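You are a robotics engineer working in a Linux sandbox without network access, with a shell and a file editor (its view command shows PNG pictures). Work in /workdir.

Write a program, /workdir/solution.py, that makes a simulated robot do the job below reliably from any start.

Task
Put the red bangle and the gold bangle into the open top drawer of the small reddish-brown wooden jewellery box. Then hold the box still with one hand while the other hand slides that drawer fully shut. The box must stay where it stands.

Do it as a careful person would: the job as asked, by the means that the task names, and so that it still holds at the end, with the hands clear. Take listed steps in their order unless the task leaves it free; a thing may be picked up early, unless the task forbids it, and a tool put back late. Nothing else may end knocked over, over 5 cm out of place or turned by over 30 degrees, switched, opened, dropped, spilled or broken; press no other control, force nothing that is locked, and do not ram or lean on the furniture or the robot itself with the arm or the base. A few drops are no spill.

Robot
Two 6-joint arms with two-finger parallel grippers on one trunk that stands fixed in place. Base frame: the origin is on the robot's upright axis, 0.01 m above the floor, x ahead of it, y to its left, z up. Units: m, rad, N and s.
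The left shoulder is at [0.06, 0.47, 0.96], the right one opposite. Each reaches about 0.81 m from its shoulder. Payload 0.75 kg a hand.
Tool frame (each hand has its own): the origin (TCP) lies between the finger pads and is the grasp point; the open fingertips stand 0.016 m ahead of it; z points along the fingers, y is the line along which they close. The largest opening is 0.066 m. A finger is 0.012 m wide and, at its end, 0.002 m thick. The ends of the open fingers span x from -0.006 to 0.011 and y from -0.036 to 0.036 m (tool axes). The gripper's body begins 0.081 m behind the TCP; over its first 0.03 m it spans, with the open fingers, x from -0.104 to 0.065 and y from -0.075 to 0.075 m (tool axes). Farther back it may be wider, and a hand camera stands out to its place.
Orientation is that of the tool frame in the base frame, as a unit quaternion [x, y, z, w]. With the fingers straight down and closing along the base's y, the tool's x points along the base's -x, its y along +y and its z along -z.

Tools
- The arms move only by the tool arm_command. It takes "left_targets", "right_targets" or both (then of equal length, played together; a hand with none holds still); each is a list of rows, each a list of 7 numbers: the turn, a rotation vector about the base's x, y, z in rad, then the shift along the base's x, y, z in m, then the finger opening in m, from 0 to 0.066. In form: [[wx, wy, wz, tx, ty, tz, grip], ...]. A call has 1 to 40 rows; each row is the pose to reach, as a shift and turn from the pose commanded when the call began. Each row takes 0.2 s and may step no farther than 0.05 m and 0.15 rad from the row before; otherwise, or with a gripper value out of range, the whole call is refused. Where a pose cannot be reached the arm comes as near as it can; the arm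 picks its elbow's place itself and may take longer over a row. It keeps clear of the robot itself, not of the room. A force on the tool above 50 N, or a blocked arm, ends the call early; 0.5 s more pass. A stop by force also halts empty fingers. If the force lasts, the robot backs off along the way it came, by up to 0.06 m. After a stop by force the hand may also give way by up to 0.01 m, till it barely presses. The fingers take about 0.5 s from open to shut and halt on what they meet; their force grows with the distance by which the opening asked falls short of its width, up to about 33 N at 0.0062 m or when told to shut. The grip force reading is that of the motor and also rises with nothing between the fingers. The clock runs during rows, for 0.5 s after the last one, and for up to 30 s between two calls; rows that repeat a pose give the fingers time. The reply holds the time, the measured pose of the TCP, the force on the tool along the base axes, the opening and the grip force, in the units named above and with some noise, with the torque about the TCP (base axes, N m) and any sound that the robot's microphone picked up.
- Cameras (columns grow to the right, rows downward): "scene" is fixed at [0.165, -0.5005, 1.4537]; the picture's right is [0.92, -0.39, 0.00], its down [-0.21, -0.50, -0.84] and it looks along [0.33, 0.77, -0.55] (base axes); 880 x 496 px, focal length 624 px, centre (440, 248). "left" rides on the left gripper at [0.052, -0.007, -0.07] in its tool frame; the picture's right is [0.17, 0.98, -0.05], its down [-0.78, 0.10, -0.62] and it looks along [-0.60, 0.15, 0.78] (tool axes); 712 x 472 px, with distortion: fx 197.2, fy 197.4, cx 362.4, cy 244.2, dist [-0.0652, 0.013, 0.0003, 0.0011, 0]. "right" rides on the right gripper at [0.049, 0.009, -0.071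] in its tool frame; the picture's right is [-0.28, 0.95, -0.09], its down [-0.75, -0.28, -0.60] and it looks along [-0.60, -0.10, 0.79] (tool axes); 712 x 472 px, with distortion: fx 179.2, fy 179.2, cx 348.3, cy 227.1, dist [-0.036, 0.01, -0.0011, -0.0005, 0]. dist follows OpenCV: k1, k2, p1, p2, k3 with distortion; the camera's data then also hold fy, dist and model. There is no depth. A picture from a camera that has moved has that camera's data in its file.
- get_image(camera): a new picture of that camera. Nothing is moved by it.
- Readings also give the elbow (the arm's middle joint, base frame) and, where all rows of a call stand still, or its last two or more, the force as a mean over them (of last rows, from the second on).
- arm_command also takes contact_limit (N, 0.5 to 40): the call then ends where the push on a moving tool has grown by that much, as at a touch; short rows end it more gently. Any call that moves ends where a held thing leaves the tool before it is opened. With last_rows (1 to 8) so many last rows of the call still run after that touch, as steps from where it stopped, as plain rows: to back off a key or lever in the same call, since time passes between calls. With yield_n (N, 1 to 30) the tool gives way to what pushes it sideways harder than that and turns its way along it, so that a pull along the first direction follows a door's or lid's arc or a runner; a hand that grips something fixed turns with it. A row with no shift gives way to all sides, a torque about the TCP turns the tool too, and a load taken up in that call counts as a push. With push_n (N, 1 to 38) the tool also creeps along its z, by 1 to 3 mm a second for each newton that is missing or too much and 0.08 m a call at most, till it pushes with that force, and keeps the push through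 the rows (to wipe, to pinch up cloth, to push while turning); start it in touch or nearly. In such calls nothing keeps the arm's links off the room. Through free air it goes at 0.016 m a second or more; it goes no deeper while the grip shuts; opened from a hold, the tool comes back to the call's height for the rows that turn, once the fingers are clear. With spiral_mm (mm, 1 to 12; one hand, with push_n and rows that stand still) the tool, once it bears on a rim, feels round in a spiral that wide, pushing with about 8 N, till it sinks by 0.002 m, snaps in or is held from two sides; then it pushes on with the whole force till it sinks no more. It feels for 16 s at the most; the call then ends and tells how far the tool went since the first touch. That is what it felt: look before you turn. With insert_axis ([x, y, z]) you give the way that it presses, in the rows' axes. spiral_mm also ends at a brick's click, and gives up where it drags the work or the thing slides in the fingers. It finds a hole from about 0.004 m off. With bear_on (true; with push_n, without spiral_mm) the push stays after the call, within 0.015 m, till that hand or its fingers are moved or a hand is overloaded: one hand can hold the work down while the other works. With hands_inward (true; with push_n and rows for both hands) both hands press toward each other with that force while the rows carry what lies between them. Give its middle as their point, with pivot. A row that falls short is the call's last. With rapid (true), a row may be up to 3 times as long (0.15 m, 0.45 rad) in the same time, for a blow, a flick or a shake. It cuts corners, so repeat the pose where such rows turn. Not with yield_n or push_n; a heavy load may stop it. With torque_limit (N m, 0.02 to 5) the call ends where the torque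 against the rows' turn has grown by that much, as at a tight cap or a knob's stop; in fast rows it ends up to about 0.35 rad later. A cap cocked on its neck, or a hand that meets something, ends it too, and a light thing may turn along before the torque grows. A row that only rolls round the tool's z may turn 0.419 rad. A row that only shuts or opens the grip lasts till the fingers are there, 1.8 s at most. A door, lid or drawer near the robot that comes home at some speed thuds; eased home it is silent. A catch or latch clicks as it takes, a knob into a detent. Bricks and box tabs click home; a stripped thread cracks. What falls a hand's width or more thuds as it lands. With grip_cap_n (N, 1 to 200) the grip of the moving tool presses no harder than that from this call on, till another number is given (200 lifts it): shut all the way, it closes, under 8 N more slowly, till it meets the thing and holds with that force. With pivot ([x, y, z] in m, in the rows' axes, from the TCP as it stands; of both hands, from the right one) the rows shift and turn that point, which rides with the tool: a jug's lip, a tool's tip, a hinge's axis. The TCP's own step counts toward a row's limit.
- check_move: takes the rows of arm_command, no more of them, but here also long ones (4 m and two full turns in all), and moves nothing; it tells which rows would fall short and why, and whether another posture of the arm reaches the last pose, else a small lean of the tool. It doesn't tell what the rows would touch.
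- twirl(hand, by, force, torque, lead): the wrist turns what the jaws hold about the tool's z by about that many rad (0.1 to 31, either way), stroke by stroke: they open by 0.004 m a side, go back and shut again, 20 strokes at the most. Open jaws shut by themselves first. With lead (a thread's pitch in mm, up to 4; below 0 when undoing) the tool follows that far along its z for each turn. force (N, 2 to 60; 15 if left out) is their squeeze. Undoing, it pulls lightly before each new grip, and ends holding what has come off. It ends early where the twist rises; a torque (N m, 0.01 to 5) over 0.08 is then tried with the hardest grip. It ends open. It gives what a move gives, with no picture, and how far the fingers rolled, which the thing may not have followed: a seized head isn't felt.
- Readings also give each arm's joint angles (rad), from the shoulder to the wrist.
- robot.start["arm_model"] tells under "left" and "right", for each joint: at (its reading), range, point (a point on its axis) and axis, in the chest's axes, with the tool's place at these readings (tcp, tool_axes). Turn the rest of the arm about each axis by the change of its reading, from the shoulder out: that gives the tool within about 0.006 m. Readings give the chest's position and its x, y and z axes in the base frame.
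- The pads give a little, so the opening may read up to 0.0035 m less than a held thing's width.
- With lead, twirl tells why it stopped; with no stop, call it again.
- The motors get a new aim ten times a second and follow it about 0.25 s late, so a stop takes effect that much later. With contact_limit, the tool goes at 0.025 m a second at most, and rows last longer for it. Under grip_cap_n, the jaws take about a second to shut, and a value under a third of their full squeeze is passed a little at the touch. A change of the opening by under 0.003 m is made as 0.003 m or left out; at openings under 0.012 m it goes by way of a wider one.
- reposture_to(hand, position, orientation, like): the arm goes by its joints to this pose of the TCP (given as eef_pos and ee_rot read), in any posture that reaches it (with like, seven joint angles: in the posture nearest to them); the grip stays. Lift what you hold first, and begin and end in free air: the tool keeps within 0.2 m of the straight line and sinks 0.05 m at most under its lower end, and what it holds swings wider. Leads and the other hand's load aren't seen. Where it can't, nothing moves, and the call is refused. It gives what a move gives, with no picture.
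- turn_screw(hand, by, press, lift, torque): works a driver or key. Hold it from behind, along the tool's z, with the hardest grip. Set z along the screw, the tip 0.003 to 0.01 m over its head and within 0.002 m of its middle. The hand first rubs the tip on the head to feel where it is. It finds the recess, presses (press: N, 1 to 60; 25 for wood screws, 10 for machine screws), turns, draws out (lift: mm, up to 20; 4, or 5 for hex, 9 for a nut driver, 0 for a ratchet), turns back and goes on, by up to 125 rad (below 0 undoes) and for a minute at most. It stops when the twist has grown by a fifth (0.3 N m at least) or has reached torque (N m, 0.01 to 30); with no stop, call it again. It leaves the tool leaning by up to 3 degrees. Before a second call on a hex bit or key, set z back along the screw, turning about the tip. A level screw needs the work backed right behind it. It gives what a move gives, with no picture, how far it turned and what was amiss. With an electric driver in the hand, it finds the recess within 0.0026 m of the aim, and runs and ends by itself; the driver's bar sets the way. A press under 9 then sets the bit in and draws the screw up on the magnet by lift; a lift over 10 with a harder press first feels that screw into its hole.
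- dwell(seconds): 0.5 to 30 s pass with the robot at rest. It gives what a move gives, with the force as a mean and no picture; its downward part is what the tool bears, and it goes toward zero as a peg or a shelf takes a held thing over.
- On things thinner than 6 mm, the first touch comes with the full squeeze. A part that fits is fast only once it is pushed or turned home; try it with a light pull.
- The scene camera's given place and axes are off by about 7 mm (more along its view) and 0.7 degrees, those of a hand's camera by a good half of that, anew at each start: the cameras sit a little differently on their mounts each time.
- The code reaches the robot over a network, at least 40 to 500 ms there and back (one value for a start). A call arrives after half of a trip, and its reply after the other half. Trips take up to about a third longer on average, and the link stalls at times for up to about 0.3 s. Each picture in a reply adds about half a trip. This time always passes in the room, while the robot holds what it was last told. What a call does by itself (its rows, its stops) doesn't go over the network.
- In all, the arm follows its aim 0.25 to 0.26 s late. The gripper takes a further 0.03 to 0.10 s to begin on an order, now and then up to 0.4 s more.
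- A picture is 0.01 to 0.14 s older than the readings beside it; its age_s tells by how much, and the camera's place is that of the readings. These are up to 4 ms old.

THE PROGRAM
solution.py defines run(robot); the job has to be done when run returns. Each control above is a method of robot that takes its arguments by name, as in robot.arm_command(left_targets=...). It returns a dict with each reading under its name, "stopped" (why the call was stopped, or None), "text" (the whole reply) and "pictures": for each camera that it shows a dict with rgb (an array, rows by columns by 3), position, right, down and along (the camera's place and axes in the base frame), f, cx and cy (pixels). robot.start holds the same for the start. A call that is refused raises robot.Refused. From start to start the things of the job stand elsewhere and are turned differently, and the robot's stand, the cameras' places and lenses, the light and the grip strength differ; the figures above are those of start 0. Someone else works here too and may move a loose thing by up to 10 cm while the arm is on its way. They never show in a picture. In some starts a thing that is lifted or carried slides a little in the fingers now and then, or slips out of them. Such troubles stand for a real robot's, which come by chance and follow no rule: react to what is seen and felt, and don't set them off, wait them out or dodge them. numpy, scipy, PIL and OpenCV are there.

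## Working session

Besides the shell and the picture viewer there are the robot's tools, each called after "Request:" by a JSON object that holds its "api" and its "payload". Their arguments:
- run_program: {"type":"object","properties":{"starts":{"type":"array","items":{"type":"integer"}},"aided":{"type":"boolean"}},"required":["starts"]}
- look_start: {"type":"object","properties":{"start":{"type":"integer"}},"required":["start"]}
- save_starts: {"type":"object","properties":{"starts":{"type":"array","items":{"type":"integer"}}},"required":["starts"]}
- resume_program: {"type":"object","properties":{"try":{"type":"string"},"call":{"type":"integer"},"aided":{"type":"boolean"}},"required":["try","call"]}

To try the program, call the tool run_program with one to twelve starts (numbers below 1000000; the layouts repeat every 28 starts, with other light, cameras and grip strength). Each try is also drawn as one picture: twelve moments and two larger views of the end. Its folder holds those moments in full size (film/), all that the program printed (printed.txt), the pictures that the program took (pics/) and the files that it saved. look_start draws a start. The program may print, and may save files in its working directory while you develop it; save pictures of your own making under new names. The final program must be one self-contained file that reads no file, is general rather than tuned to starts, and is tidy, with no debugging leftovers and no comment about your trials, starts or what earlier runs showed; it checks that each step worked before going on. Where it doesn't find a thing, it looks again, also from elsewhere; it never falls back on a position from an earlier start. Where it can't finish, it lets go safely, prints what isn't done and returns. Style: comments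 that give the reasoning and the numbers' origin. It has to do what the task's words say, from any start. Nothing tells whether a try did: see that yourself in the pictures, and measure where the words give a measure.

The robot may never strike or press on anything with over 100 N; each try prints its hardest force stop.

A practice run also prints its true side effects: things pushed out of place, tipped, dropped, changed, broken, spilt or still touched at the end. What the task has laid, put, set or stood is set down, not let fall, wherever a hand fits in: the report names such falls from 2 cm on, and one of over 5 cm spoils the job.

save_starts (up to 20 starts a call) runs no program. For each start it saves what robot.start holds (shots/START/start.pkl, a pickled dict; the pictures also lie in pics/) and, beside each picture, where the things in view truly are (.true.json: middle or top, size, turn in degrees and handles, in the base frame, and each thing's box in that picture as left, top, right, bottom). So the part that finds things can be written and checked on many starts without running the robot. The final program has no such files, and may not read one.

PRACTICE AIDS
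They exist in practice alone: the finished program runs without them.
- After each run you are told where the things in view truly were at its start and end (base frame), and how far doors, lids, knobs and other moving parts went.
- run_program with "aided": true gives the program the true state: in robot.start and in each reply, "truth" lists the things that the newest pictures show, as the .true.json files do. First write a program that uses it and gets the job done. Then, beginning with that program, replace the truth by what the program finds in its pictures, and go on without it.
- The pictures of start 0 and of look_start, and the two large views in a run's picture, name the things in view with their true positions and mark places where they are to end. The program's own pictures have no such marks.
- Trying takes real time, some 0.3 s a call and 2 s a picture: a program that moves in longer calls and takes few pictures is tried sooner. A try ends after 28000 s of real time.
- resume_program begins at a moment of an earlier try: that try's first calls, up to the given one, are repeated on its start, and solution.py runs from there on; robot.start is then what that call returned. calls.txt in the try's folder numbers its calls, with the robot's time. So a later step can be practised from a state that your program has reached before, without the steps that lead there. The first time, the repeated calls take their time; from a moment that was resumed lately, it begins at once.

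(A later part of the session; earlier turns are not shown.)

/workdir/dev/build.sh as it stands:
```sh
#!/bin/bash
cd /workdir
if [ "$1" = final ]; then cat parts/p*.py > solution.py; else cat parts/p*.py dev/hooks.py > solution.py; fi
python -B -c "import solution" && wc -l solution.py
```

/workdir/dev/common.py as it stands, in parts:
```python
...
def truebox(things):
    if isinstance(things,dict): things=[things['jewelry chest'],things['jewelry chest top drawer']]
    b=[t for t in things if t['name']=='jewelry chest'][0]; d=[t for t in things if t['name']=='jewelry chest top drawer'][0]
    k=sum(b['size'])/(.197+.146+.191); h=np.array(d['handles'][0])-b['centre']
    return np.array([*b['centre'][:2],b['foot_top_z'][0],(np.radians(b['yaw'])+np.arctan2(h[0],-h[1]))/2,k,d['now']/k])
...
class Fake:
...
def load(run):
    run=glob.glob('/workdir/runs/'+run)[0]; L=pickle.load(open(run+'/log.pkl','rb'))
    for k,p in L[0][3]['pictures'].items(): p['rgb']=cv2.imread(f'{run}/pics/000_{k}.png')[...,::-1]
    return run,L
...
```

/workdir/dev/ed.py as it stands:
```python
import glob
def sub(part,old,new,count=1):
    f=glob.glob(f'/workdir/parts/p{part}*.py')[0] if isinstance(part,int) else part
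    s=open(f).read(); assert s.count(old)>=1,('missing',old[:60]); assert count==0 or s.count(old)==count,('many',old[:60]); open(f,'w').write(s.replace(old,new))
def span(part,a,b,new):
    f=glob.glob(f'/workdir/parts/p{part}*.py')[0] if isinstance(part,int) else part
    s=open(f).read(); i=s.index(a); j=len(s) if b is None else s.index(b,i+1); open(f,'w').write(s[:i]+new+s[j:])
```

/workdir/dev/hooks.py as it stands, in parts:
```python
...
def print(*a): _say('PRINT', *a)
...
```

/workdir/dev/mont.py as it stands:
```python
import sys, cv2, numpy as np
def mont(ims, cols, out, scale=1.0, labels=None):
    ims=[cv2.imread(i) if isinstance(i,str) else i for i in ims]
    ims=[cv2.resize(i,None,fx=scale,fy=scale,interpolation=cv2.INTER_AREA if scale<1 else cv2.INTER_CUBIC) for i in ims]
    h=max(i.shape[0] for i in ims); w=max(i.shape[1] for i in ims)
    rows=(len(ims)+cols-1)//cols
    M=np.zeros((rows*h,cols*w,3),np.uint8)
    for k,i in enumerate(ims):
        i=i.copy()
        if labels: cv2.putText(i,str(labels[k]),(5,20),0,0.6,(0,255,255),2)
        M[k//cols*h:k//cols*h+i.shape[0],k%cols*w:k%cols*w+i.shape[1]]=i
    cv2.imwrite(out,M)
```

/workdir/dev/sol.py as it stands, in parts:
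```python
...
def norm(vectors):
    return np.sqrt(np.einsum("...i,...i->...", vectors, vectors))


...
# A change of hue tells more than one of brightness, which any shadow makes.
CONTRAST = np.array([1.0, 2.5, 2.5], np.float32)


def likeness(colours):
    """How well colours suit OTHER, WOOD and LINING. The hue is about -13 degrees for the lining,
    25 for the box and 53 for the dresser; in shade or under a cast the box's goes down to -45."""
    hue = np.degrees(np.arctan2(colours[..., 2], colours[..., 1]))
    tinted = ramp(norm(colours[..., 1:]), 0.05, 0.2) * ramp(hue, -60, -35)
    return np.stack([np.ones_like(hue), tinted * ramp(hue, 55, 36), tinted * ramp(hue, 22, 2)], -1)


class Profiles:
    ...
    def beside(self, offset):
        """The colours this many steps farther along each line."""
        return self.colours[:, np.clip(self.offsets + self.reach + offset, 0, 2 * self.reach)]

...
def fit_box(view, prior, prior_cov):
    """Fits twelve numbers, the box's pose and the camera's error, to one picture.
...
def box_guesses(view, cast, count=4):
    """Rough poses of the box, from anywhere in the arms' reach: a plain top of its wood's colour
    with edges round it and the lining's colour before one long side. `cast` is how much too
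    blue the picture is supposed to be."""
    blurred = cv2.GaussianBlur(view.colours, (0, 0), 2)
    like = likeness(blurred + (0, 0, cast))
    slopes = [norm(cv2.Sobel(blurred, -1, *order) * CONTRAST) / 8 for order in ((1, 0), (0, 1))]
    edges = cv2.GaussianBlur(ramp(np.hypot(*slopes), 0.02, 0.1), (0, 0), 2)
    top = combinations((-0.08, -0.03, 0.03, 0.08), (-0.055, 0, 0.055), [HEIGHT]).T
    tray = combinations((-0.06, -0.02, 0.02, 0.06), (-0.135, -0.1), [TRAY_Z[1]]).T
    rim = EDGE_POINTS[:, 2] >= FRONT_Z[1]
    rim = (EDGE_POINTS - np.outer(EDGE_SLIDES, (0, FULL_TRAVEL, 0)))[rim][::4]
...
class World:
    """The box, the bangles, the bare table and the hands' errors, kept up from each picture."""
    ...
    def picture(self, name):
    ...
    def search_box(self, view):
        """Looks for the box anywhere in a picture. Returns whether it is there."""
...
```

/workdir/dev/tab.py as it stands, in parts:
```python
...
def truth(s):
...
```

```bash
cd /workdir && cat dev/t_spread.py dev/t_scene.py && grep -n "likeness\|fit_box" parts/*
```

```text
from t_filter import *
import sys, common
mod=sys.modules[World.__module__]
SETS={'old':None,
 'fit':[(.016,.004,.005,.042,.018,.03),(.01,.01,.03,.0025,.002,.003),(.005,.005,.005,.002,.0025,.0015)],
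 'tight':[(.016,.003,.004,.042,.016,.03),(.007,.007,.03,.002,.002,.003),(.004,.003,.004,.0015,.0024,.001)],
 'mid':[(.016,.005,.006,.042,.018,.03),(.02,.02,.03,.003,.003,.003),(.008,.008,.008,.002,.002,.002)]}
def rings_err(C):
    E=[]
    for run,(start,ev) in C.items():
        w=World(Fake(start))
        for e in ev:
            w.arms['left'].readings.update(e['rd']); w.robot.get_image=lambda camera:{'pictures':{camera:e['p']}}; a=w.arms.get(e['name'])
            if e['touch']: w.touched(a,fingertip(a),0)
            v=w.picture(e['name'])
            if w.box is None and not w.search_box(v): continue
            w.measure_box(v)
            if 'held' in e and not e['touch']: w.loosen(BOX,NUDGED)
            if a is None or 'held' in e or not e['T']: continue
            for t in e['T']:
                c=np.array(t['centre'])
                if abs(c[2]-w.box.table)<.02 and norm(c-a.pose()[0])<.12:
                    rs=rings_among(v,w.box,np.r_[c[:2],w.box.table+TUBE_RADIUS*w.box.scale]+grid((-.04,.04),(-.04,.04),0,.003),.01)
                    if rs: E.append((norm((max(rs,key=lambda r:r[1])[0].centre-c)[:2])*1e3,f"{run}:{e['n']}"))
    x=np.array([e[0] for e in E]); print('rings',len(x),np.percentile(x,[50,75,90,95]).round(1),[(round(a),b) for a,b in sorted(E)[-6:]],flush=True)
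C={**caches('01[67]*'),**caches('020_start64')}
for name in sys.argv[1:]:
    if SETS[name]: mod.SPREADS[2:]=SETS[name]*2
    print(name); rings_err(C); report(C)
from common import *
ims=[]
for s in map(int,sys.argv[1:]):
    d=pickle.load(open(f'shots/{s}/start.pkl','rb'))
    try: tb=truebox(truth(s))
    except Exception: print(s,'no truth'); continue
    t0=time.time()
    w=World(Fake(d)); w.robot.get_image=lambda camera:d; v=w.picture('scene'); res=[]; line=''
    for cast in (-.15,0,.15,.3,.45):
      for g in box_guesses(v,cast):
        cov=np.diag(np.r_[.02,.02,.008,.1,.04,.004,[.007]*3,.004,.004,.008]**2); cov[2,2]+=(.774*.04)**2; cov[2,4]=cov[4,2]=.774*.04**2
        st,inf,sh,n=fit_box(v,np.r_[g,np.zeros(6)],cov); ok=norm(st[:2]-tb[:2])<.06 and np.cos(st[3]-tb[3])>.995; res.append((sh*n**.5,sh,n,st,ok)); line+='+' if ok else '.'
      line+=' '
    i=int(np.argmax([r[0] for r in res])); _,sh,n,st,ok=res[i]; e=st[:6]-tb
    print(s,line,'%.2f'%sh,n,'%.0f'%(norm(e[:3])*1e3),'bad %.2f'%max([0]+[r[1] for r in res if not r[4] and r[2]>=60]),'' if ok else 'WRONG',flush=True)
    ims.append(overlay(v,d['pictures']['scene']['rgb'],Box(st),st[6:],2.5,620))
mont(ims[:6],3,'dev/m1.png',1,sys.argv[1:]); print(time.time()-t0)
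parts/p3_vision.py:85:def likeness(colours):
parts/p3_vision.py:197:def fit_box(view, prior, prior_cov):
parts/p3_vision.py:211:        one, two = likeness(profiles.beside(-3)), likeness(profiles.beside(3))
parts/p3_vision.py:234:    like = likeness(blurred + (0, 0, cast))
parts/p6_world.py:156:        fitted, information, share, count = fit_box(view, matrix @ self.state.ravel(),
parts/p6_world.py:176:        fits = [fit_box(view, np.r_[guess, error], cov)
```

```bash
cd /workdir && cat dev/t_filter.py && cp -r parts /tmp/parts_before_cast && cd dev && time OMP_NUM_THREADS=1 python t_spread.py old 2>&1 | cut -c1-400 | tail -30
```

```text
from common import *
def cache(run):
    d,L=load(run); files=sorted(glob.glob(f'{d}/pics/*.png'),key=lambda x:int(os.path.basename(x).split('_')[0])); i=2; ev=[]; rd=dict(L[0][3])
    txt=open(d+'/log.txt').read().split('\n'); touch={int(l.split()[0]) for l in txt if 'touched gap' in l}; shut=[int(l.split()[0]) for l in txt if '  push ' in l]+[170]
    for n,kind,k,r in L[1:]:
        if n>shut[0]: break
        if 'time' in r: rd={**rd,**r}
        if kind=='get_image': i+=1; p=dict(r['pictures'][k['camera']]); p['rgb']=cv2.imread(files[i])[...,::-1]; ev.append(dict(n=n,name=k['camera'],p=p,rd=rd,touch=n-1 in touch))
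        if kind=='view': ev[-1].update(tb=r['tb'],T=r['bangles'],box=r['state'][0])
        if kind=='held': p,R=r['pose']; ev[-1]['held']=Ring((r['centre']-p)@R,R.T@r['axes'])
    return L[0][3],[e for e in ev if 'tb' in e]
def refilter(run,start,ev,out,zs=(.001,.004)):
    w=World(Fake(start)); prev=None
    for e in ev:
        w.arms['left'].readings.update(e['rd']); w.robot.get_image=lambda camera:{'pictures':{camera:e['p']}}; a=w.arms.get(e['name']); TB=Box(e['tb'])
        if e['touch'] and prev.name==e['name']:
            gap=fingertip(a)[2]-w.box.table; row=[gap]; p,R=a.pose(); c=p+R@e['held'].centre; c[2]=w.box.table+TUBE_RADIUS*w.box.scale
            cand=max(rings_among(prev,w.box,c+grid((-.025,.025),(-.025,.025),0,.003),.01),key=lambda r:r[1])[0]
            for z in zs:
                r=refine_ring(prev,w.box,cand,cand.centre,(.003,.003,z),.01)[0]; row.append(fingertip(a)[2]-r.centre[2]+TUBE_RADIUS*w.box.scale)
            out['gap'].append(row); w.touched(a,fingertip(a),0)
        v=w.picture(e['name'])
        if w.box is None:
            if not w.search_box(v): continue
        w.measure_box(v); prev=v; out['ok'].append(v.shows_box)
        if 'held' in e and not e['touch'] and e['T']:
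            p,R=a.pose(); r=refine_ring(v,w.box,Ring(p+R@e['held'].centre,R@e['held'].axes),fingertip(a),.003,.1)[0]
            t=min((np.array(t['centre']) for t in e['T']),key=lambda t:norm(t-r.centre))
            out['held'].append(w.box.local(r.centre)-TB.local(t)); out['id'].append(f"{run}:{e['n']}"); out['box'].append(w.state[0]-e['tb']); w.loosen(BOX,NUDGED)
            out['tube'].append(norm((r.centre-p-R@TIP)@r.axes[:,:2])-RING_RADIUS*w.box.scale)
def report(C):
    out={k:[] for k in 'gap held id box ok tube'.split()}
    for run,(s,ev) in C.items(): refilter(run,s,ev,out)
    G,H,B=(np.array(out[k])*1e3 for k in ('gap','held','box')); f=lambda x:str(x.round(1))
    print('ok %.2f'%np.mean(out['ok']),'gap',f(G.mean(0)),f(G.std(0)),'held',f(H.mean(0)),f(H.std(0)),'box',f(B.mean(0)),f(B.std(0)),'tube %.1f %.1f'%(np.mean(out['tube'])*1e3,np.std(out['tube'])*1e3))
    print('   worst',[(out['id'][i],f(H[i])) for i in np.argsort(-norm(H))[:4]],flush=True)
def caches(g='01[12]*'): return {r[5:]:cache(r[5:]) for r in sorted(glob.glob('runs/'+g))}
if __name__=='__main__': report(caches())
old
Traceback (most recent call last):
  File "/workdir/dev/t_spread.py", line 29, in <module>
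    print(name); rings_err(C); report(C)
                 ~~~~~~~~~^^^
  File "/workdir/dev/t_spread.py", line 25, in rings_err
    x=np.array([e[0] for e in E]); print('rings',len(x),np.percentile(x,[50,75,90,95]).round(1),[(round(a),b) for a,b in sorted(E)[-6:]],flush=True)
                                                        ~~~~~~~~~~~~~^^^^^^^^^^^^^^^^^
IndexError: index -1 is out of bounds for axis 0 with size 0
real	0m0.448s
user	0m0.400s
sys	0m0.039s
```

```bash
cd /workdir && time OMP_NUM_THREADS=1 python dev/t_spread.py old 2>&1 | cut -c1-400 | tail -30
python - <<'E'
import sys; sys.path.insert(0,'/workdir/dev')
from ed import *
sub(3,'''CONTRAST = np.array([1.0, 2.5, 2.5], np.float32)
''','''CONTRAST = np.array([1.0, 2.5, 2.5], np.float32)
CASTS = (0, -0.15, 0.15, 0.3)  # by how much a camera's log green/blue may be too low
''')
sub(3,'def likeness(colours):','def likeness(colours, cast):')
sub(3,'''    hue = np.degrees(np.arctan2(colours[..., 2], colours[..., 1]))
    tinted''','''    colours = colours + np.float32([0, 0, cast])
    hue = np.degrees(np.arctan2(colours[..., 2], colours[..., 1]))
    tinted''')
sub(3,'def fit_box(view, prior, prior_cov):','def fit_box(view, prior, prior_cov, cast):')
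sub(3,'likeness(profiles.beside(-3)), likeness(profiles.beside(3))','likeness(profiles.beside(-3), cast), likeness(profiles.beside(3), cast)')
sub(3,'likeness(blurred + (0, 0, cast))','likeness(blurred, cast)')
sub(3,'''before one long side. `cast` is how much too
    blue the picture is supposed to be."""''','''before one long side."""''')
sub(6,'''        fitted, information, share, count = fit_box(view, matrix @ self.state.ravel(),
                                                    matrix @ self.cov @ matrix.T)
''','''        prior = matrix @ self.state.ravel(), matrix @ self.cov @ matrix.T
        fitted, information, share, count = max((fit_box(view, *prior, cast) for cast in CASTS),
                                                key=lambda fit: fit[2])
''')
sub(6,'''        fits = [fit_box(view, np.r_[guess, error], cov)
                for cast in (-0.15, 0, 0.15, 0.3) for guess in box_guesses(view, cast)]''','''        fits = [fit_box(view, np.r_[guess, error], cov, cast)
                for cast in CASTS for guess in box_guesses(view, cast)]''')
E
time OMP_NUM_THREADS=1 python dev/t_spread.py old 2>&1 | cut -c1-400 | tail -30
```

```text
old
rings 125 [3.9 6.4 8.8 9.1] [(9, '020_start64:64'), (9, '020_start64:39'), (9, '020_start64:123'), (9, '020_start64:156'), (9, '020_start64:97'), (13, '017_start37:49')]
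ok 0.63 gap [-0.1  1.1  1.5] [1.9 1.6 1.5] held [ 0.8 -2.   0.3] [1.6 2.7 1.4] box [  1.   -0.6  -0.3  -1.8 -10.    1. ] [3.  3.6 1.2 6.4 4.6 5.3] tube 0.7 1.3
   worst [('017_start44:118', '[  1.3 -17.8  -0.6]'), ('016_start28:72', '[-2.3 -5.9  1.3]'), ('017_start43:71', '[ 0.5 -5.1  1.1]'), ('017_start55:72', '[ 3.2 -3.9 -0.2]')]
old
rings 125 [3.9 6.4 8.6 8.9] [(9, '020_start64:114'), (9, '020_start64:97'), (9, '020_start64:80'), (9, '020_start64:123'), (9, '020_start64:156'), (13, '017_start37:49')]
ok 0.69 gap [-0.3  1.   1.4] [1.9 1.6 1.6] held [ 0.7 -1.6  0.4] [1.5 1.3 1.4] box [  0.8  -0.9  -0.1  -1.4 -10.3   1. ] [3.2 3.8 1.2 6.8 4.3 5.9] tube 0.7 1.4
   worst [('016_start28:72', '[-2.  -6.5  2.7]'), ('017_start55:72', '[ 3.1 -3.9 -0.1]'), ('017_start43:71', '[ 0.5 -4.8  1. ]'), ('017_start44:71', '[ 3.4 -3.   1.5]')]
real	3m20.044s
user	2m56.789s
sys	0m21.863s

real	4m9.930s
user	3m47.332s
sys	0m21.654s
```

```bash
cd /workdir && cat > dev/t_search.py <<'E'
from common import *
import multiprocessing as mp
def one(job):
    if isinstance(job,int):
        d=pickle.load(open(f'shots/{job}/start.pkl','rb'))
        try: tb=truebox(truth(job))
        except Exception: tb=None
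    else:
        run,L=load(job); d=L[0][3]
        tb=[r['state'][0] for n,k,a,r in L if k=='view']
        tb=tb[min(4,len(tb)-1)] if tb else None
    w=World(Fake(d)); w.robot.get_image=lambda camera:d; v=w.picture('scene')
    fits=[]; old=sol.fit_box
    def spy(*a):
        fits.append(old(*a)); return fits[-1]
    sol.fit_box=spy; ok=w.search_box(v); sol.fit_box=old
    good=lambda st: tb is not None and norm(st[:2]-tb[:2])<.06 and np.cos(st[3]-tb[3])>.995
    b=max(fits,key=lambda f:f[2]*f[3]**.5)
    bad=max([0]+[f[2] for f in fits if not good(f[0]) and f[3]>=110])
    return job,ok,good(b[0]),round(b[2],2),b[3],round(bad,2)
jobs=sorted(int(s) for s in os.listdir('shots'))+[os.path.basename(r) for r in sorted(glob.glob('runs/0*')) if int(os.path.basename(r)[:3]) in (17,19,20,23,24) and os.path.exists(r+'/log.pkl')]
with mp.Pool(2) as p: res=p.map(one,jobs,1)
print(len(res),'true share',np.percentile([r[3] for r in res if r[2]],[0,5,50]),'false',np.percentile([r[5] for r in res],[50,95,100]))
for r in res:
    if not(r[1] and r[2]) or r[5]>.5: print(*r)
E
time OMP_NUM_THREADS=1 python dev/t_search.py
```

```text
109 true share [0.6  0.67 0.77] false [0.38  0.486 0.53 ]
17 True True 0.71 240 0.52
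21 False True 0.81 91 0.38
22 True True 0.76 253 0.51
32 False False 0.54 88 0.3
68 True True 0.76 197 0.53
020_start68 True True 0.76 197 0.53
real	2m54.181s
user	4m57.892s
sys	0m39.453s
```

```bash
cd /workdir && ls shots/32/pics; ls -d runs/*start32 runs/*start103; head -5 runs/*start32/log.txt | cut -c1-160
```

```text
000_left.json
000_left.png
000_left.true.json
000_right.json
000_right.png
000_right.true.json
000_scene.json
000_scene.png
000_scene.true.json
runs/015_start32
runs/016_start32
runs/023_start103
runs/024_start103
runs/025_start103
==> runs/015_start32/log.txt <==
  0   0.0 == find_box
  5   8.3 view scene ok 0.78 159 boxerr [-1.1 -34.8 -3.6 -0.6 0.0 1.3] cam [0.1 -0.0 0.1 0.1 -0.6 0.9] true bangles [-237 -53 7]t0 [158 -112 7]t0
  5   8.3    rings [-214 -57 4] 0.94/0.66 [359 120 4] 0.53/-0.50 [377 69 4] 0.49/-0.40 [359 78 4] 0.53/-0.08
  5   8.3    rings [40 -72 145] 0.50/0.54 [-14 -70 145] 0.44/0.61 [18 -70 145] 0.42/0.74 [-0 -69 143] 0.45/0.73
  6  16.0   travel left [1 2 1][-1 1 3][-0 0 -1] q [-0.91 0.52 0.73 0.06 1.48 -0.47] bias [-4 3 -1 -1 -2 -4] open 0.0659

==> runs/016_start32/log.txt <==
  0   0.0 == find_box
  5   8.3 view scene ok 0.78 160 boxerr [-0.3 -36.9 -3.9 -0.6 0.1 1.2] cam [0.1 -0.0 0.1 0.2 -0.7 1.0] true bangles [-239 -54 7]t0 [156 -112 7]t0
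  5   8.3    rings [-215 -57 4] 0.94/0.66 [358 120 3] 0.54/-0.50 [377 70 4] 0.49/-0.40 [359 78 4] 0.52/-0.07
  5   8.3    rings [40 -72 145] 0.50/0.54 [-16 -70 145] 0.45/0.61 [3 -69 145] 0.43/0.74 [16 -70 145] 0.42/0.74
  6  16.5   travel left [1 2 1][-2 1 3][2 -0 -2] q [-0.91 0.53 0.71 0.06 1.48 -0.47] bias [-5 -1 4 -2 -3 -5] open 0.0659
```

View /workdir/shots/32/pics/000_scene.png

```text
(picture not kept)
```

```bash
cd /workdir && dev/build.sh final && awk 'length>100' solution.py; cat parts/p1* parts/p2* parts/p4*
```

```text
1958 solution.py
"""Put two bangles into the open top drawer of a jewellery box, hold the box, shut the drawer.

Seeing.   A block model of the box is fitted to the edges in every picture. One Kalman filter
          holds the box's pose and size together with the pose errors of the three cameras, so
          each picture of the box also tells where that hand truly is. The outline of the open
          fingers shows how a hand's camera sits on its bracket. Bangles are found as rings on
          the plane on which the box stands, and on the drawer's floor.
Planning. Grasps, set-downs, viewpoints and the two closing poses are chosen among sampled
          poses by reach and by clearance from the box, the table, the other arm and all
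          places that were not seen to be empty.
Moving.   The arms are soft and their joints have play, and the force reading is mostly
          friction. So the play is taken up joint by joint, and a touch is known by the
          measured position no longer following the command.
"""
import functools
import itertools
from dataclasses import dataclass

import cv2
import numpy as np
from scipy import ndimage
from scipy.sparse import csgraph
from scipy.spatial import KDTree
from scipy.spatial.transform import Rotation

HANDS = ("left", "right")
UP = np.array([0.0, 0.0, 1.0])


class Failed(Exception):
    """A step did not work; the text says which."""


# ---------------------------------------------------------------- small geometry

def turn(vector):
    """Rotation matrix (or matrices) of a rotation vector (or vectors)."""
    return Rotation.from_rotvec(vector).as_matrix()


def turn_of(matrix):
    return Rotation.from_matrix(matrix).as_rotvec()


def about(axis, angle):
    """Rotation about the axis "x", "y" or "z"; the angle may be an array."""
    return turn(np.multiply.outer(angle, np.eye(3)["xyz".index(axis)]))


def turned(axes, vectors):
    """Each vector turned by its own matrix."""
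    return np.einsum("...ij,...j->...i", axes, vectors)


def placed(position, axes, points):
    """The same points carried to one pose or to many."""
    return position[..., None, :] + points @ np.swapaxes(axes, -1, -2)


def norm(vectors):
    return np.sqrt(np.einsum("...i,...i->...", vectors, vectors))


def unit(vectors):
    return vectors / (norm(vectors)[..., None] + 1e-12)


def ramp(value, zero, one):
    """0 at `zero`, 1 at `one`, straight in between and level beyond."""
    return np.clip((value - zero) / (one - zero), 0.0, 1.0)


def first(items):
    return items[0]


def combinations(*choices):
    """All combinations of the choices, as one array per choice."""
    return np.array(list(itertools.product(*choices)), float).T


def circle(count):
    """Unit vectors round the z axis."""
    angle = np.arange(count) * 2 * np.pi / count
    return np.stack([np.cos(angle), np.sin(angle), np.zeros(count)], -1)


def block_distance(points, low, high):
    """Distance of points from an upright block, below zero inside it."""
    x, y, z = (np.maximum(low[i] - points[..., i], points[..., i] - high[i]) for i in range(3))
    outside = np.sqrt(np.maximum(x, 0) ** 2 + np.maximum(y, 0) ** 2 + np.maximum(z, 0) ** 2)
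    return outside + np.minimum(np.maximum(np.maximum(x, y), z), 0)


def block_entry(eye, points, low, high):
    """For each point and block: the share of the way from the eye at which the line of sight
    enters the block, infinite if it never does."""
    enter, leave = -np.inf, np.inf
    for i in range(3):
        way = points[:, i, None] - eye[i] + 1e-12
        one, two = (low[:, i] - eye[i]) / way, (high[:, i] - eye[i]) / way
        enter = np.maximum(enter, np.minimum(one, two))
        leave = np.minimum(leave, np.maximum(one, two))
    return np.where((enter < leave) & (enter > 0), enter, np.inf)


# ---------------------------------------------------------------- shapes

# The box's proportions, measured from pictures of it, for a box 0.197 m wide. Its true size is
# fitted as a scale, which the bangles share. Axes: x to the right as one faces the drawers,
# y toward the back, z up; the origin is the middle of its foot.
HALF_W, HALF_D, HEIGHT = 0.0983, 0.0735, 0.191
BOARD = 0.0065
SIDE_Y = -0.069  # the side boards end here, and the top juts out beyond
FRONT_X, FRONT_Y, FRONT_Z = 0.0846, (-0.0738, -0.0676), (0.141, 0.178)  # top drawer's front, shut
TRAY_X, TRAY_Y, TRAY_Z = 0.0787, (-0.064, 0.057), (0.146, 0.1746)  # its inside, floor to rim
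TRAY_UNDER = 0.140
TRINKETS_Y = -0.027  # finger rings lie in the drawer's front part, up to here
LINING_WALL = 0.0037
KNOB_Z = 0.160
FULL_TRAVEL = 0.098
RING_RADIUS, TUBE_RADIUS = 0.0297, 0.0038  # a bangle is a torus
# The dresser grows with the box: its top is this high at scale 1, give or take the robot's
# stand. That only guides the first search; the cameras and the fingers measure the height.
DRESSER_HEIGHT = 0.774
OTHER, WOOD, LINING = 0, 1, 2


def box_blocks():
    """The box as blocks: rows of x, y and z ranges, material, and 1 if part of the drawer."""
    inner, under = HALF_W - BOARD, HEIGHT - BOARD
    outer, bottom = TRAY_X + LINING_WALL, TRAY_UNDER
    return np.array([
        (-HALF_W, HALF_W, -HALF_D, HALF_D, under, HEIGHT, WOOD, 0),
        (-HALF_W, -inner, SIDE_Y, HALF_D, 0, under, WOOD, 0),
        (inner, HALF_W, SIDE_Y, HALF_D, 0, under, WOOD, 0),
        (-inner, inner, HALF_D - BOARD, HALF_D, 0, under, WOOD, 0),
        (-inner, inner, FRONT_Y[0], HALF_D, 0, TRAY_UNDER - 0.002, WOOD, 0),
        (-FRONT_X, FRONT_X, *FRONT_Y, *FRONT_Z, WOOD, 1),
        (-outer, outer, FRONT_Y[1], TRAY_Y[1], bottom, TRAY_Z[0], LINING, 1),
        (-outer, -TRAY_X, FRONT_Y[1], TRAY_Y[1], *TRAY_Z, LINING, 1),
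        (TRAY_X, outer, FRONT_Y[1], TRAY_Y[1], *TRAY_Z, LINING, 1),
        (-outer, outer, FRONT_Y[1], TRAY_Y[0], *TRAY_Z, LINING, 1),
        (-outer, outer, TRAY_Y[1], TRAY_Y[1] + LINING_WALL, bottom, TRAY_Z[1], LINING, 1),
        (-0.06, 0.06, TRAY_Y[0], TRINKETS_Y, TRAY_Z[0], TRAY_Z[0] + 0.006, LINING, 1),
        (-0.006, 0.006, FRONT_Y[0] - 0.014, FRONT_Y[0], KNOB_Z - 0.006, KNOB_Z + 0.006, OTHER, 1)])


def box_edges(spacing=0.007):
    """Points on the box's telling edges: place, direction, and 1 if part of the drawer."""
    lines = []
    for y in (-HALF_D, HALF_D):
        lines.append(((-HALF_W, y, HEIGHT), (HALF_W, y, HEIGHT), 0))
    lines.append(((-HALF_W, -HALF_D, HEIGHT - BOARD), (HALF_W, -HALF_D, HEIGHT - BOARD), 0))
    lines.append(((-HALF_W, HALF_D, 0), (HALF_W, HALF_D, 0), 0))
    for y, z in itertools.product(FRONT_Y, FRONT_Z):
        lines.append(((-FRONT_X, y, z), (FRONT_X, y, z), 1))
    for side in (-1, 1):
        x = side * HALF_W
        lines += [((x, -HALF_D, z), (x, HALF_D, z), 0) for z in (0, HEIGHT)]
        lines += [((x, y, 0), (x, y, HEIGHT - BOARD), 0) for y in (SIDE_Y, HALF_D)]
        x = side * FRONT_X
        lines += [((x, y, FRONT_Z[0]), (x, y, FRONT_Z[1]), 1) for y in FRONT_Y]
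        outer = TRAY_X + LINING_WALL
        for x, z in ((outer, TRAY_Z[1]), (outer, TRAY_UNDER), (TRAY_X, TRAY_Z[0])):
            lines.append(((side * x, TRAY_Y[0], z), (side * x, TRAY_Y[1], z), 1))
    rows = []
    for start, end, slides in lines:
        span = np.subtract(end, start)
        count = round(norm(span) / spacing)
        rows += [np.r_[start + span * (i + 0.5) / count, unit(span), slides] for i in range(count)]
    rows = np.array(rows)
    return rows[:, :3], rows[:, 3:6], rows[:, 6]


BLOCKS = box_blocks()
EDGE_POINTS, EDGE_WAYS, EDGE_SLIDES = box_edges()


class Box:
    """The jewellery box at a pose: x, y, z of its foot, yaw, scale, drawer travel (unscaled)."""

    def __init__(self, pose):
        self.origin = np.array(pose[:3])
        self.yaw, self.scale, self.travel = pose[3:6]
        self.axes = about("z", self.yaw)
        self.table = self.origin[2]
        self.pull = np.array([0, -self.travel, 0])
        self.low = BLOCKS[:, 0:6:2] + np.outer(BLOCKS[:, 7], self.pull)
        self.high = BLOCKS[:, 1:6:2] + np.outer(BLOCKS[:, 7], self.pull)

    def world(self, points):
        return self.origin + self.scale * np.asarray(points) @ self.axes.T

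    def local(self, points):
        return (points - self.origin) @ self.axes / self.scale

    def slid_to(self, travel):
        return Box(np.r_[self.origin, self.yaw, self.scale, travel])

    def shift_to(self, travel):
        """How the drawer moves when it slides to this travel."""
        return (self.travel - travel) * self.scale * self.axes[:, 1]

    def level_under(self, point):
        """The unscaled height of what a thing lying here rests on: the table or the box's top."""
        return HEIGHT * (self.local(point)[2] > TRAY_Z[1])

    def edges(self):
        return self.world(EDGE_POINTS + np.outer(EDGE_SLIDES, self.pull))

    def first_hit(self, eye, points):
        """For sight lines to the points: the share of the way at which each meets the box
        (infinite if it never does) and the material there."""
        enter = block_entry(self.local(eye), self.local(points), self.low, self.high)
        share, material = enter.min(1), BLOCKS[enter.argmin(1), 6]
        if self.travel < 0.02:  # the lining is then in the dark
            material[material == LINING] = WOOD
        return share, np.where(np.isfinite(share), material, OTHER).astype(int)

    def may_hide(self, eye, points, margin=0.0):
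        """Whether sight lines come near the box at all; much quicker than `hides`."""
        low, high = self.low.min(0) - margin, self.high.max(0) + margin
        enter = block_entry(self.local(eye), self.local(points), low[None], high[None])
        return (enter[:, 0] < 1) | (block_distance(self.local(eye), low, high) <= 0)

    def hides(self, eye, points):
        hidden = self.may_hide(eye, points)
        points = points[hidden]
        hidden[hidden] = (1 - self.first_hit(eye, points)[0]) * norm(points - eye) > 0.001
        return hidden

    def distance(self, points):
        """Distance of points from the box; exact where they are near it."""
        points = self.local(points)
        gap = block_distance(points, self.low.min(0), self.high.max(0))
        near = gap < 0.04
        gap[near] = np.min([block_distance(points[near], low, high)
                            for low, high in zip(self.low, self.high)], 0)
        return self.scale * gap


class Ring:
    """A bangle's centre and axes (z is square to its plane)."""

    def __init__(self, centre, axes=np.eye(3)):
        self.centre, self.axes = centre, axes

    def points(self, scale, count=16):
        return self.centre + RING_RADIUS * scale * circle(count) @ self.axes.T


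# The hand, in its tool frame: the task's figures, and the outline seen in pictures of it.
TIP = np.array([0.004, 0.0, 0.016])   # middle of the fingers' ends
TIP_HALF = 0.005
WIDE_OPEN = 0.066
STAND = (-0.3, -0.6, 0.0), (0.18, 0.6, 0.835)  # the board that carries both arms, from pictures


@functools.lru_cache
def hand_outline(opening, camera):
    """Points on the edges of the hand's convex parts. The two fingers come first."""
    # Each part is a stack of rectangles: z, x from, x to, y from, y to.
    x, y, z = camera
    half = opening / 2
    fingers = [[(TIP[2], TIP[0] - TIP_HALF, TIP[0] + TIP_HALF, side * half, side * (half + 0.002)),
                (-0.040, -0.027, 0.027, side * half, side * (half + 0.023)),
                (-0.055, -0.027, 0.027, side * half, side * (half + 0.026))] for side in (-1, 1)]
    slides = [[(-0.055, -0.022, 0.022, side * half, side * (half + 0.036)),
               (-0.081, -0.022, 0.022, side * half, side * (half + 0.042))] for side in (-1, 1)]
    rail = [(-0.081, -0.030, 0.030, -0.075, 0.075), (-0.095, -0.030, 0.030, -0.075, 0.075)]
    wrist = [(-0.095, -0.032, 0.026, -0.030, 0.030), (-0.215, -0.030, 0.030, -0.030, 0.030)]
    housing = [(-0.096, -0.106, -0.070, -0.023, 0.023), (-0.135, -0.112, -0.030, -0.023, 0.023)]
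    lens = [(z + 0.005, x - 0.004, x + 0.012, y - 0.01, y + 0.01),
            (z - 0.018, x - 0.020, x + 0.015, y - 0.01, y + 0.01)]
    outlines = []
    for part in fingers + slides + [rail, wrist, housing, lens]:
        spacing = 0.007 if part in fingers else 0.02
        points = set()
        for one, two in zip(part, part[1:]):
            for z, x0, x1, y0, y1 in np.linspace(one, two, 2 + int((one[0] - two[0]) / spacing)):
                points.update(itertools.product(
                    np.linspace(x0, x1, 2 + int((x1 - x0) / 0.035)),
                    np.linspace(y0, y1, 2 + int(abs(y1 - y0) / 0.035)), [z]))
        outlines.append(np.array(sorted(points)))
    return outlines


def finger_edges(opening):
    """Points on the outline of the fingers' last 3 cm as the hand's camera sees it, their
    directions, and for each a point within the finger."""
    rows = []
    for side in (-1, 1):
        end = TIP + (0, side * (opening / 2 + 0.0005), 0)
        back = np.linspace(0.002, 0.032, 16)
        for start, way, lengths in (((-TIP_HALF, 0, 0), (-0.15, 0, -1), back),
                                    ((TIP_HALF, side * 0.001, 0), (0.245, side * 0.335, -1), back),
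                                    ((0, 0, 0), (1, 0, 0), np.linspace(-0.003, 0.003, 5))):
            for point in end + start + np.outer(lengths, way):
                within = end + (0, side * 0.001, -0.004) + (point - end) * (0, 0.5, 1)
                rows.append((point, way, within))
    return np.swapaxes(rows, 0, 1)


# ---------------------------------------------------------------- finding bangles

def ring_evidence(view, box, centres, axes, count=32, radius=RING_RADIUS):
    """For each supposed bangle: how clearly a tube runs there (0 to 1), and how much more red
    than yellow the tube is.

    A tube differs from what lies on both sides of it in the same way, which no plain edge does.
    """
    eye, spokes = view.eye, circle(count)
    points = placed(centres, axes, radius * box.scale * spokes)
    tangents = np.cross(UP, spokes) @ np.swapaxes(axes, -1, -2)
    pixels, seen = view.project(points)
    aside = TUBE_RADIUS * box.scale * unit(np.cross(tangents, points - eye))
    aside = view.project(points + aside)[0] - pixels
    seen &= view.unmasked(pixels)
    suspect = box.may_hide(eye, centres, 1.5 * RING_RADIUS)
    seen[suspect] &= ~box.hides(eye, points[suspect].reshape(-1, 3)).reshape(-1, count)
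    beyond = aside * 1.35 + unit(aside) * 1.2
    one, two = view.sample(pixels - beyond), view.sample(pixels + beyond)
    tube = [view.sample(pixels + share * aside) for share in (-0.55, 0, 0.55)]
    ridge = np.maximum([((c - one) * (c - two)) @ CONTRAST ** 2 for c in tube], 0)
    ridge = (ridge / (ridge + 0.25 ** 2)).mean(0) * seen  # wood grain stays well under 0.25
    # A short visible arc proves little, so a quarter circle of doubt is always counted in.
    score = 1.25 * ridge.sum(1) / (seen.sum(1) + count / 4)
    redness = tube[1] @ (0, 1, -1)
    return score, (redness * ridge).sum(1) / (ridge.sum(1) + 1e-6)


def refine_ring(view, box, ring, pivot, shift, tilt, draws=300):
    """The best bangle near this one, by drawing poses ever closer round the best so far.
    `shift` and `tilt` are the spreads of its place and of its turn about `pivot`."""
    random = np.random.default_rng(0)
    prior = np.r_[np.broadcast_to(tilt, 3), np.broadcast_to(shift, 3)]
    mean, root = np.zeros(6), np.eye(6)
    for _ in range(6):
        trials = np.vstack([mean, mean + random.standard_normal((draws, 6)) @ root.T])
        twist = turn(trials[:, :3] * prior[:3])
        centres = pivot + twist @ (ring.centre - pivot) + trials[:, 3:] * prior[3:]
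        score, redness = ring_evidence(view, box, centres, twist @ ring.axes)
        order = np.argsort(0.004 * (trials ** 2).sum(1) - score)[:20]
        mean = trials[order[0]]
        root = np.linalg.cholesky(0.7 * np.cov(trials[order].T) + 1e-4 * np.eye(6))
    best = order[0]
    return Ring(centres[best], twist[best] @ ring.axes), score[best], redness[best]


def rings_among(view, box, centres, tilt):
    """The bangles that lie at any of these places, each with its score and redness."""
    centres = centres[view.project(centres)[1]]
    if len(centres) == 0:
        return []
    rough = np.concatenate([ring_evidence(view, box, part, np.eye(3), 10)[0]
                            for part in np.array_split(centres, 1 + len(centres) // 5000)])
    centres = centres[np.argsort(-rough)[:600]]
    score = ring_evidence(view, box, centres, np.eye(3))[0]
    found = []
    while len(found) < 4 and score.max() > 0.15:
        centre = centres[score.argmax()]
        score[norm(centres - centre) < 0.015] = 0
        # From close by, its size in the picture tells its height as well.
        spread = (0.002, 0.002, 0.001 + 0.0025 * (tilt > 0.05 or norm(centre - view.eye) < 0.2))
        ring, clearness, redness = refine_ring(view, box, Ring(centre), centre, spread, tilt)
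        # Among clutter any circle finds some lines, but the inside of a bangle is plain.
        clutter = ring_evidence(view, box, ring.centre[None], ring.axes, radius=RING_RADIUS / 2)[0]
        found.append((ring, clearness - max(clutter.item() - 0.25, 0), redness))
    return found
```

```bash
cd /workdir && cat parts/p5*
```

```text
# ---------------------------------------------------------------- the arms

# Joints, from the shoulder out: heading, lean of the upper arm, bend of the elbow, roll of the
# forearm, pitch of the wrist, twist of the hand. Each trails its command by its play and droops
# by its sag. Both were fitted to commands and readings: rad, and rad per metre of reach.
PLAY = np.array([(0.004, 0.006, 0.006, 0.004, 0.005, 0.004), (0, 0.03, 0, 0, 0, 0)])
SAG = np.array([(0, -0.002, 0.004, 0, 0, 0), (0, 0.058, 0.01, 0, 0, 0)])
# Plans keep this far from the joints' stops, so that corrections and the above have room.
RESERVE = np.array([0.1, 0.04, 0.12, 0.15, 0.05, 0.04])


class Arm:
    """One arm: its geometry, where it truly is, and moves that allow for its softness."""

    def __init__(self, robot, readings, hand):
        self.robot, self.readings, self.hand = robot, readings, hand
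        model = readings["arm_model"][hand]
        points = np.array([model["point"][i] for i in (1, 3, 5)] + [model["tcp"]])
        links = np.diff(points, axis=0)
        self.shoulder = points[0] + readings["chest position"]
        self.lengths = norm(links)
        # The left arm mirrors the right. The upper arm has a kink, so a reading of zero at the
        # elbow is not a straight arm. The third reading belongs to no joint.
        mirror = np.sign(model["axis"][0][2])
        kink = model["at"][3] - np.arccos(unit(links[0]) @ unit(links[1]))
        self.signs = np.array([mirror, 1, 1, mirror, 1, mirror])
        self.zero = np.array([0, kink, -kink, 0, 0, 0])
        self.stops = np.delete(model["range"], 2, 0).T + self.zero + [[0.02], [-0.02]]
        # One posture only: elbow up, wrist bent down, neither of them quite straight.
        self.stops[0, [2, 4]] = 0.12, 0.1
        self.joint_error, self.tool_error = np.zeros(6), np.zeros(6)
        self.command, self.command_known = self.joints, False
        self.side, self.bias = np.zeros(6), np.zeros(6)
        self.grip, self.trail, self.held_up_at = WIDE_OPEN, [], []
        position, axes = self.forward(self.joints)[:2]
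        self.camera = Camera(readings["pictures"][hand])
        self.eye = (self.camera.position - position) @ axes
        self.eye_axes = axes.T @ self.camera.axes
        # At home the arm is over the robot's own stand, the hand as high as it starts.
        self.inward = -np.sign(self.shoulder[1])
        self.home = np.array([1.3 * self.inward, -0.2, 1.44, 0, 1.9, 0])

    @property
    def joints(self):
        return np.delete(self.readings[self.hand + "_joint angles"], 2) * self.signs + self.zero

    @property
    def opening(self):
        return self.readings[self.hand + "_opening"]

    @property
    def holds_tube(self):
        return self.grip == 0 and 0.002 < self.opening < 0.013  # it is 8 mm thick; the pads give

    def forward(self, joints):
        """The tool's position and axes, the elbow and the wrist, as the robot reckons them."""
        heading, lean, bend, roll, pitch, twist = np.moveaxis(joints, -1, 0)
        upper = about("z", heading) @ about("y", lean)
        fore = upper @ about("y", bend)
        axes = fore @ about("z", roll) @ about("y", pitch) @ about("z", twist)
        elbow = self.shoulder + self.lengths[0] * upper[..., 2]
        wrist = elbow + self.lengths[1] * fore[..., 2]
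        return wrist + self.lengths[2] * axes[..., 2], axes, elbow, wrist

    def pose(self, joints=None):
        """Where the tool truly is, by the errors that pictures and touches have shown."""
        joints = self.joints if joints is None else joints
        position, axes = self.forward(joints + self.joint_error)[:2]
        return position + axes @ self.tool_error[3:], axes @ turn(self.tool_error[:3])

    def solve(self, position, axes):
        """The joints for a true pose. Out of reach, the elbow comes out straight."""
        axes = axes @ turn(-self.tool_error[:3])
        wrist = position - axes @ (self.tool_error[3:] + self.lengths[2] * UP) - self.shoulder
        x, y, z = np.moveaxis(wrist, -1, 0)
        upper, fore = self.lengths[:2]
        bend = np.arccos(np.clip((norm(wrist) ** 2 - upper ** 2 - fore ** 2) / (2 * upper * fore),
                                 -1, 1))
        heading = np.arctan2(y, x)
        lean = (np.arctan2(np.hypot(x, y), z)
                - np.arctan2(fore * np.sin(bend), upper + fore * np.cos(bend)))
        rest = about("y", -lean - bend) @ about("z", -heading) @ axes
        return np.stack([heading, lean, bend, np.arctan2(rest[..., 1, 2], rest[..., 0, 2]),
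                         np.arccos(np.clip(rest[..., 2, 2], -1, 1)),
                         np.arctan2(rest[..., 2, 1], -rest[..., 2, 0])], -1) - self.joint_error

    def heading_to(self, points):
        return np.arctan2(points[..., 1] - self.shoulder[1], points[..., 0] - self.shoulder[0])

    def outline(self, opening):
        return hand_outline(opening, tuple(self.eye))

    def parts(self):
        """The convex parts of the hand and then of the two links, where they are now."""
        position, axes, elbow, wrist = self.forward(self.joints)
        corners = 0.035 * combinations((-1, 1), (-1, 1), (-1, 1)).T
        return ([placed(position, axes, part) for part in self.outline(self.opening)]
                + [np.vstack([end + corners, elbow + corners]) for end in (self.shoulder, wrist)])

    def send(self, rows):
        held = self.holds_tube
        reply = self.robot.arm_command(**{self.hand + "_targets": np.asarray(rows).tolist()})
        self.readings.update(reply)
        trouble = reply["stopped"] or next((key for key in reply if "out of reach" in key), None)
        if trouble:
            self.command, self.command_known = self.joints + self.lead(self.joints), False
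            if held and not self.holds_tube:
                raise Failed(f"the bangle slipped out of the {self.hand} hand")
            self.held_up_at.append(self.joints)
            raise Failed(f"the {self.hand} arm stopped: {trouble}")

    def set_grip(self, opening, press=0.0):
        """Eases off what the fingertips touch, so that they can slide, and moves them. The
        command stays `press` metres too low."""
        position, axes = self.pose()
        self.follow(self.solve(position - press * UP, axes)[None], 0.012, touching=True)
        self.grip = opening
        self.send([[0, 0, 0, 0, 0, 0, opening]])

    def regain_command(self):
        """Rows count from the commanded pose, which no reading tells. At the start and after a
        stop it is set anew, in free air, by the one call that takes an absolute pose."""
        if self.command_known:
            return
        position, axes = self.forward(self.joints)[:2]
        command = self.joints
        try:
            self.readings.update(self.robot.reposture_to(
                hand=self.hand, position=position.tolist(),
                orientation=Rotation.from_matrix(axes).as_quat().tolist(),
                like=self.readings[self.hand + "_joint angles"]))
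        except self.robot.Refused:
            return  # the estimate is a centimetre off at most, and `follow` learns that
        self.command, self.command_known, self.bias = command, True, np.zeros(6)

    def lead(self, joints):
        """How far the command must lie from the joints for them to come to rest there."""
        reach = self.lengths[:2] @ np.sin([joints[1], joints[1] + joints[2]])
        return (1, abs(reach)) @ PLAY * self.side - (1, reach) @ SAG + self.bias

    def follow(self, path, step, touching=False):
        """Runs through closely spaced joint poses, `step` metres a row."""
        commands = [self.command]
        for joints, change in zip(path, np.diff(path, axis=0, prepend=path[:1])):
            # A joint that turns back has its play taken up within its first 0.006 rad.
            self.side = np.clip(self.side + change / 0.003, -1, 1)
            commands.append(np.clip(joints + self.lead(joints), *self.stops))
        position, axes = self.forward(np.array(commands))[:2]
        turning = norm(turn_of(axes[1:] @ np.swapaxes(axes[:-1], 1, 2)))
        rows = np.maximum(norm(np.diff(position, axis=0)) / step, turning / 0.12) + 1e-9
        rows = np.r_[0, np.cumsum(rows)]
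        even = np.linspace(0, rows[-1], 2 + int(rows[-1]))[1:]
        commands = np.stack([np.interp(even, rows, joint) for joint in np.transpose(commands)], 1)
        # 24 rows of 0.12 rad stay under the half turn at which a rotation vector flips.
        for part in np.array_split(commands, 1 + (len(commands) - 1) // 24):
            start, start_axes = self.forward(self.command)[:2]
            position, axes = self.forward(part)[:2]
            self.send(np.c_[turn_of(axes @ start_axes.T), position - start,
                            np.full(len(part), self.grip)])
            self.command = part[-1]
        if not touching:
            lag = self.command - self.lead(self.joints) - self.joints
            if norm(self.pose(self.joints + lag)[0] - self.pose()[0]) > 0.03:
                raise Failed(f"something holds the {self.hand} arm back")
            self.bias = np.clip(self.bias + 0.6 * lag, -0.03, 0.03)

    def line(self, start, position, axes):
        """Joint poses along the straight line from the joints `start` to a pose."""
        here, here_axes = self.pose(start)
        twist = turn_of(axes @ here_axes.T)
        share = np.linspace(0, 1, 3 + int(norm(position - here) / 0.001 + norm(twist) / 0.005))
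        return self.solve(here + np.outer(share, position - here),
                          turn(np.outer(share, twist)) @ here_axes)

    def glide(self, position, axes, step=0.012):
        """Goes straight to a pose through free air, and corrects what is left over."""
        self.trail.append(self.joints)
        bias = self.bias
        for allowed in (0.003, 0.0045, 0.0055):
            self.follow(self.line(self.joints, position, axes), step)
            if norm(self.pose()[0] - position) < allowed:
                return
        self.bias = bias
        self.held_up_at.append(self.joints)
        raise Failed(f"something is in the {self.hand} hand's way")

    def drag(self, shift):
        """Shifts the hand and keeps up its press."""
        aim = self.command - self.lead(self.joints)
        position, axes = self.pose(aim)
        self.follow(self.line(aim, position + shift, axes), 0.003, touching=True)

    def back_out(self, lift=0.0):
        """Rises by `lift`, then retraces the short moves that led into a tight spot."""
        stations, self.trail = self.trail[::-1], []
        if lift:
            position, axes = self.pose()
            stations = [self.solve(position + lift * UP, axes)] + [
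                joints for joints in stations if self.pose(joints)[0][2] > position[2] + lift]
        if stations:
            self.follow(np.vstack([self.line(one, *self.pose(two))
                                   for one, two in zip([self.joints] + stations, stations)]), 0.01)

    def creep(self, way, depths):
        """Commands the hand to these depths along `way`, one by one. After each it yields how far
        the hand has truly gone, how long it has been stuck (m), and the force read against it."""
        self.trail.append(self.joints)
        start, axes = self.pose()
        aim, went, stuck = self.joints, 0.0, 0.0
        for depth, step in zip(depths, np.diff(depths, prepend=0)):
            path = self.line(aim, start + way * depth, axes)
            self.follow(path, 0.006, touching=True)
            aim, gain = path[-1], (self.pose()[0] - start) @ way - went
            went += gain
            # In free air this drains away again. An arm that is still settling may go backward.
            stuck = max(stuck + 0.75 * step - max(gain, -0.001), 0)
            yield went, stuck, -way @ self.readings[self.hand + "_wrist_force"]

    def touch_down(self, gap, beyond, firmness=0.003, force=-np.inf):
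        """Sinks until the hand rests on what is expected `gap` below, and the force read has
        grown by `force`. Returns how far it sank, or None if it met nothing."""
        pushes = []
        for went, stuck, push in self.creep(-UP, np.arange(0.003, gap + beyond + 0.05, 0.003)):
            pushes.append(push)
            # Each millimetre stuck presses with about 1 N, at full stretch with 0.25 N.
            pressing = push - np.median(pushes[:3]) > force or stuck > 0.028
            # Friction too stalls the arm for a moment, so a stop that comes early has to last.
            if pressing and stuck > firmness + 0.004 * (went < gap - 0.006):
                return went
            if went > gap + beyond:
                break
        return None
```

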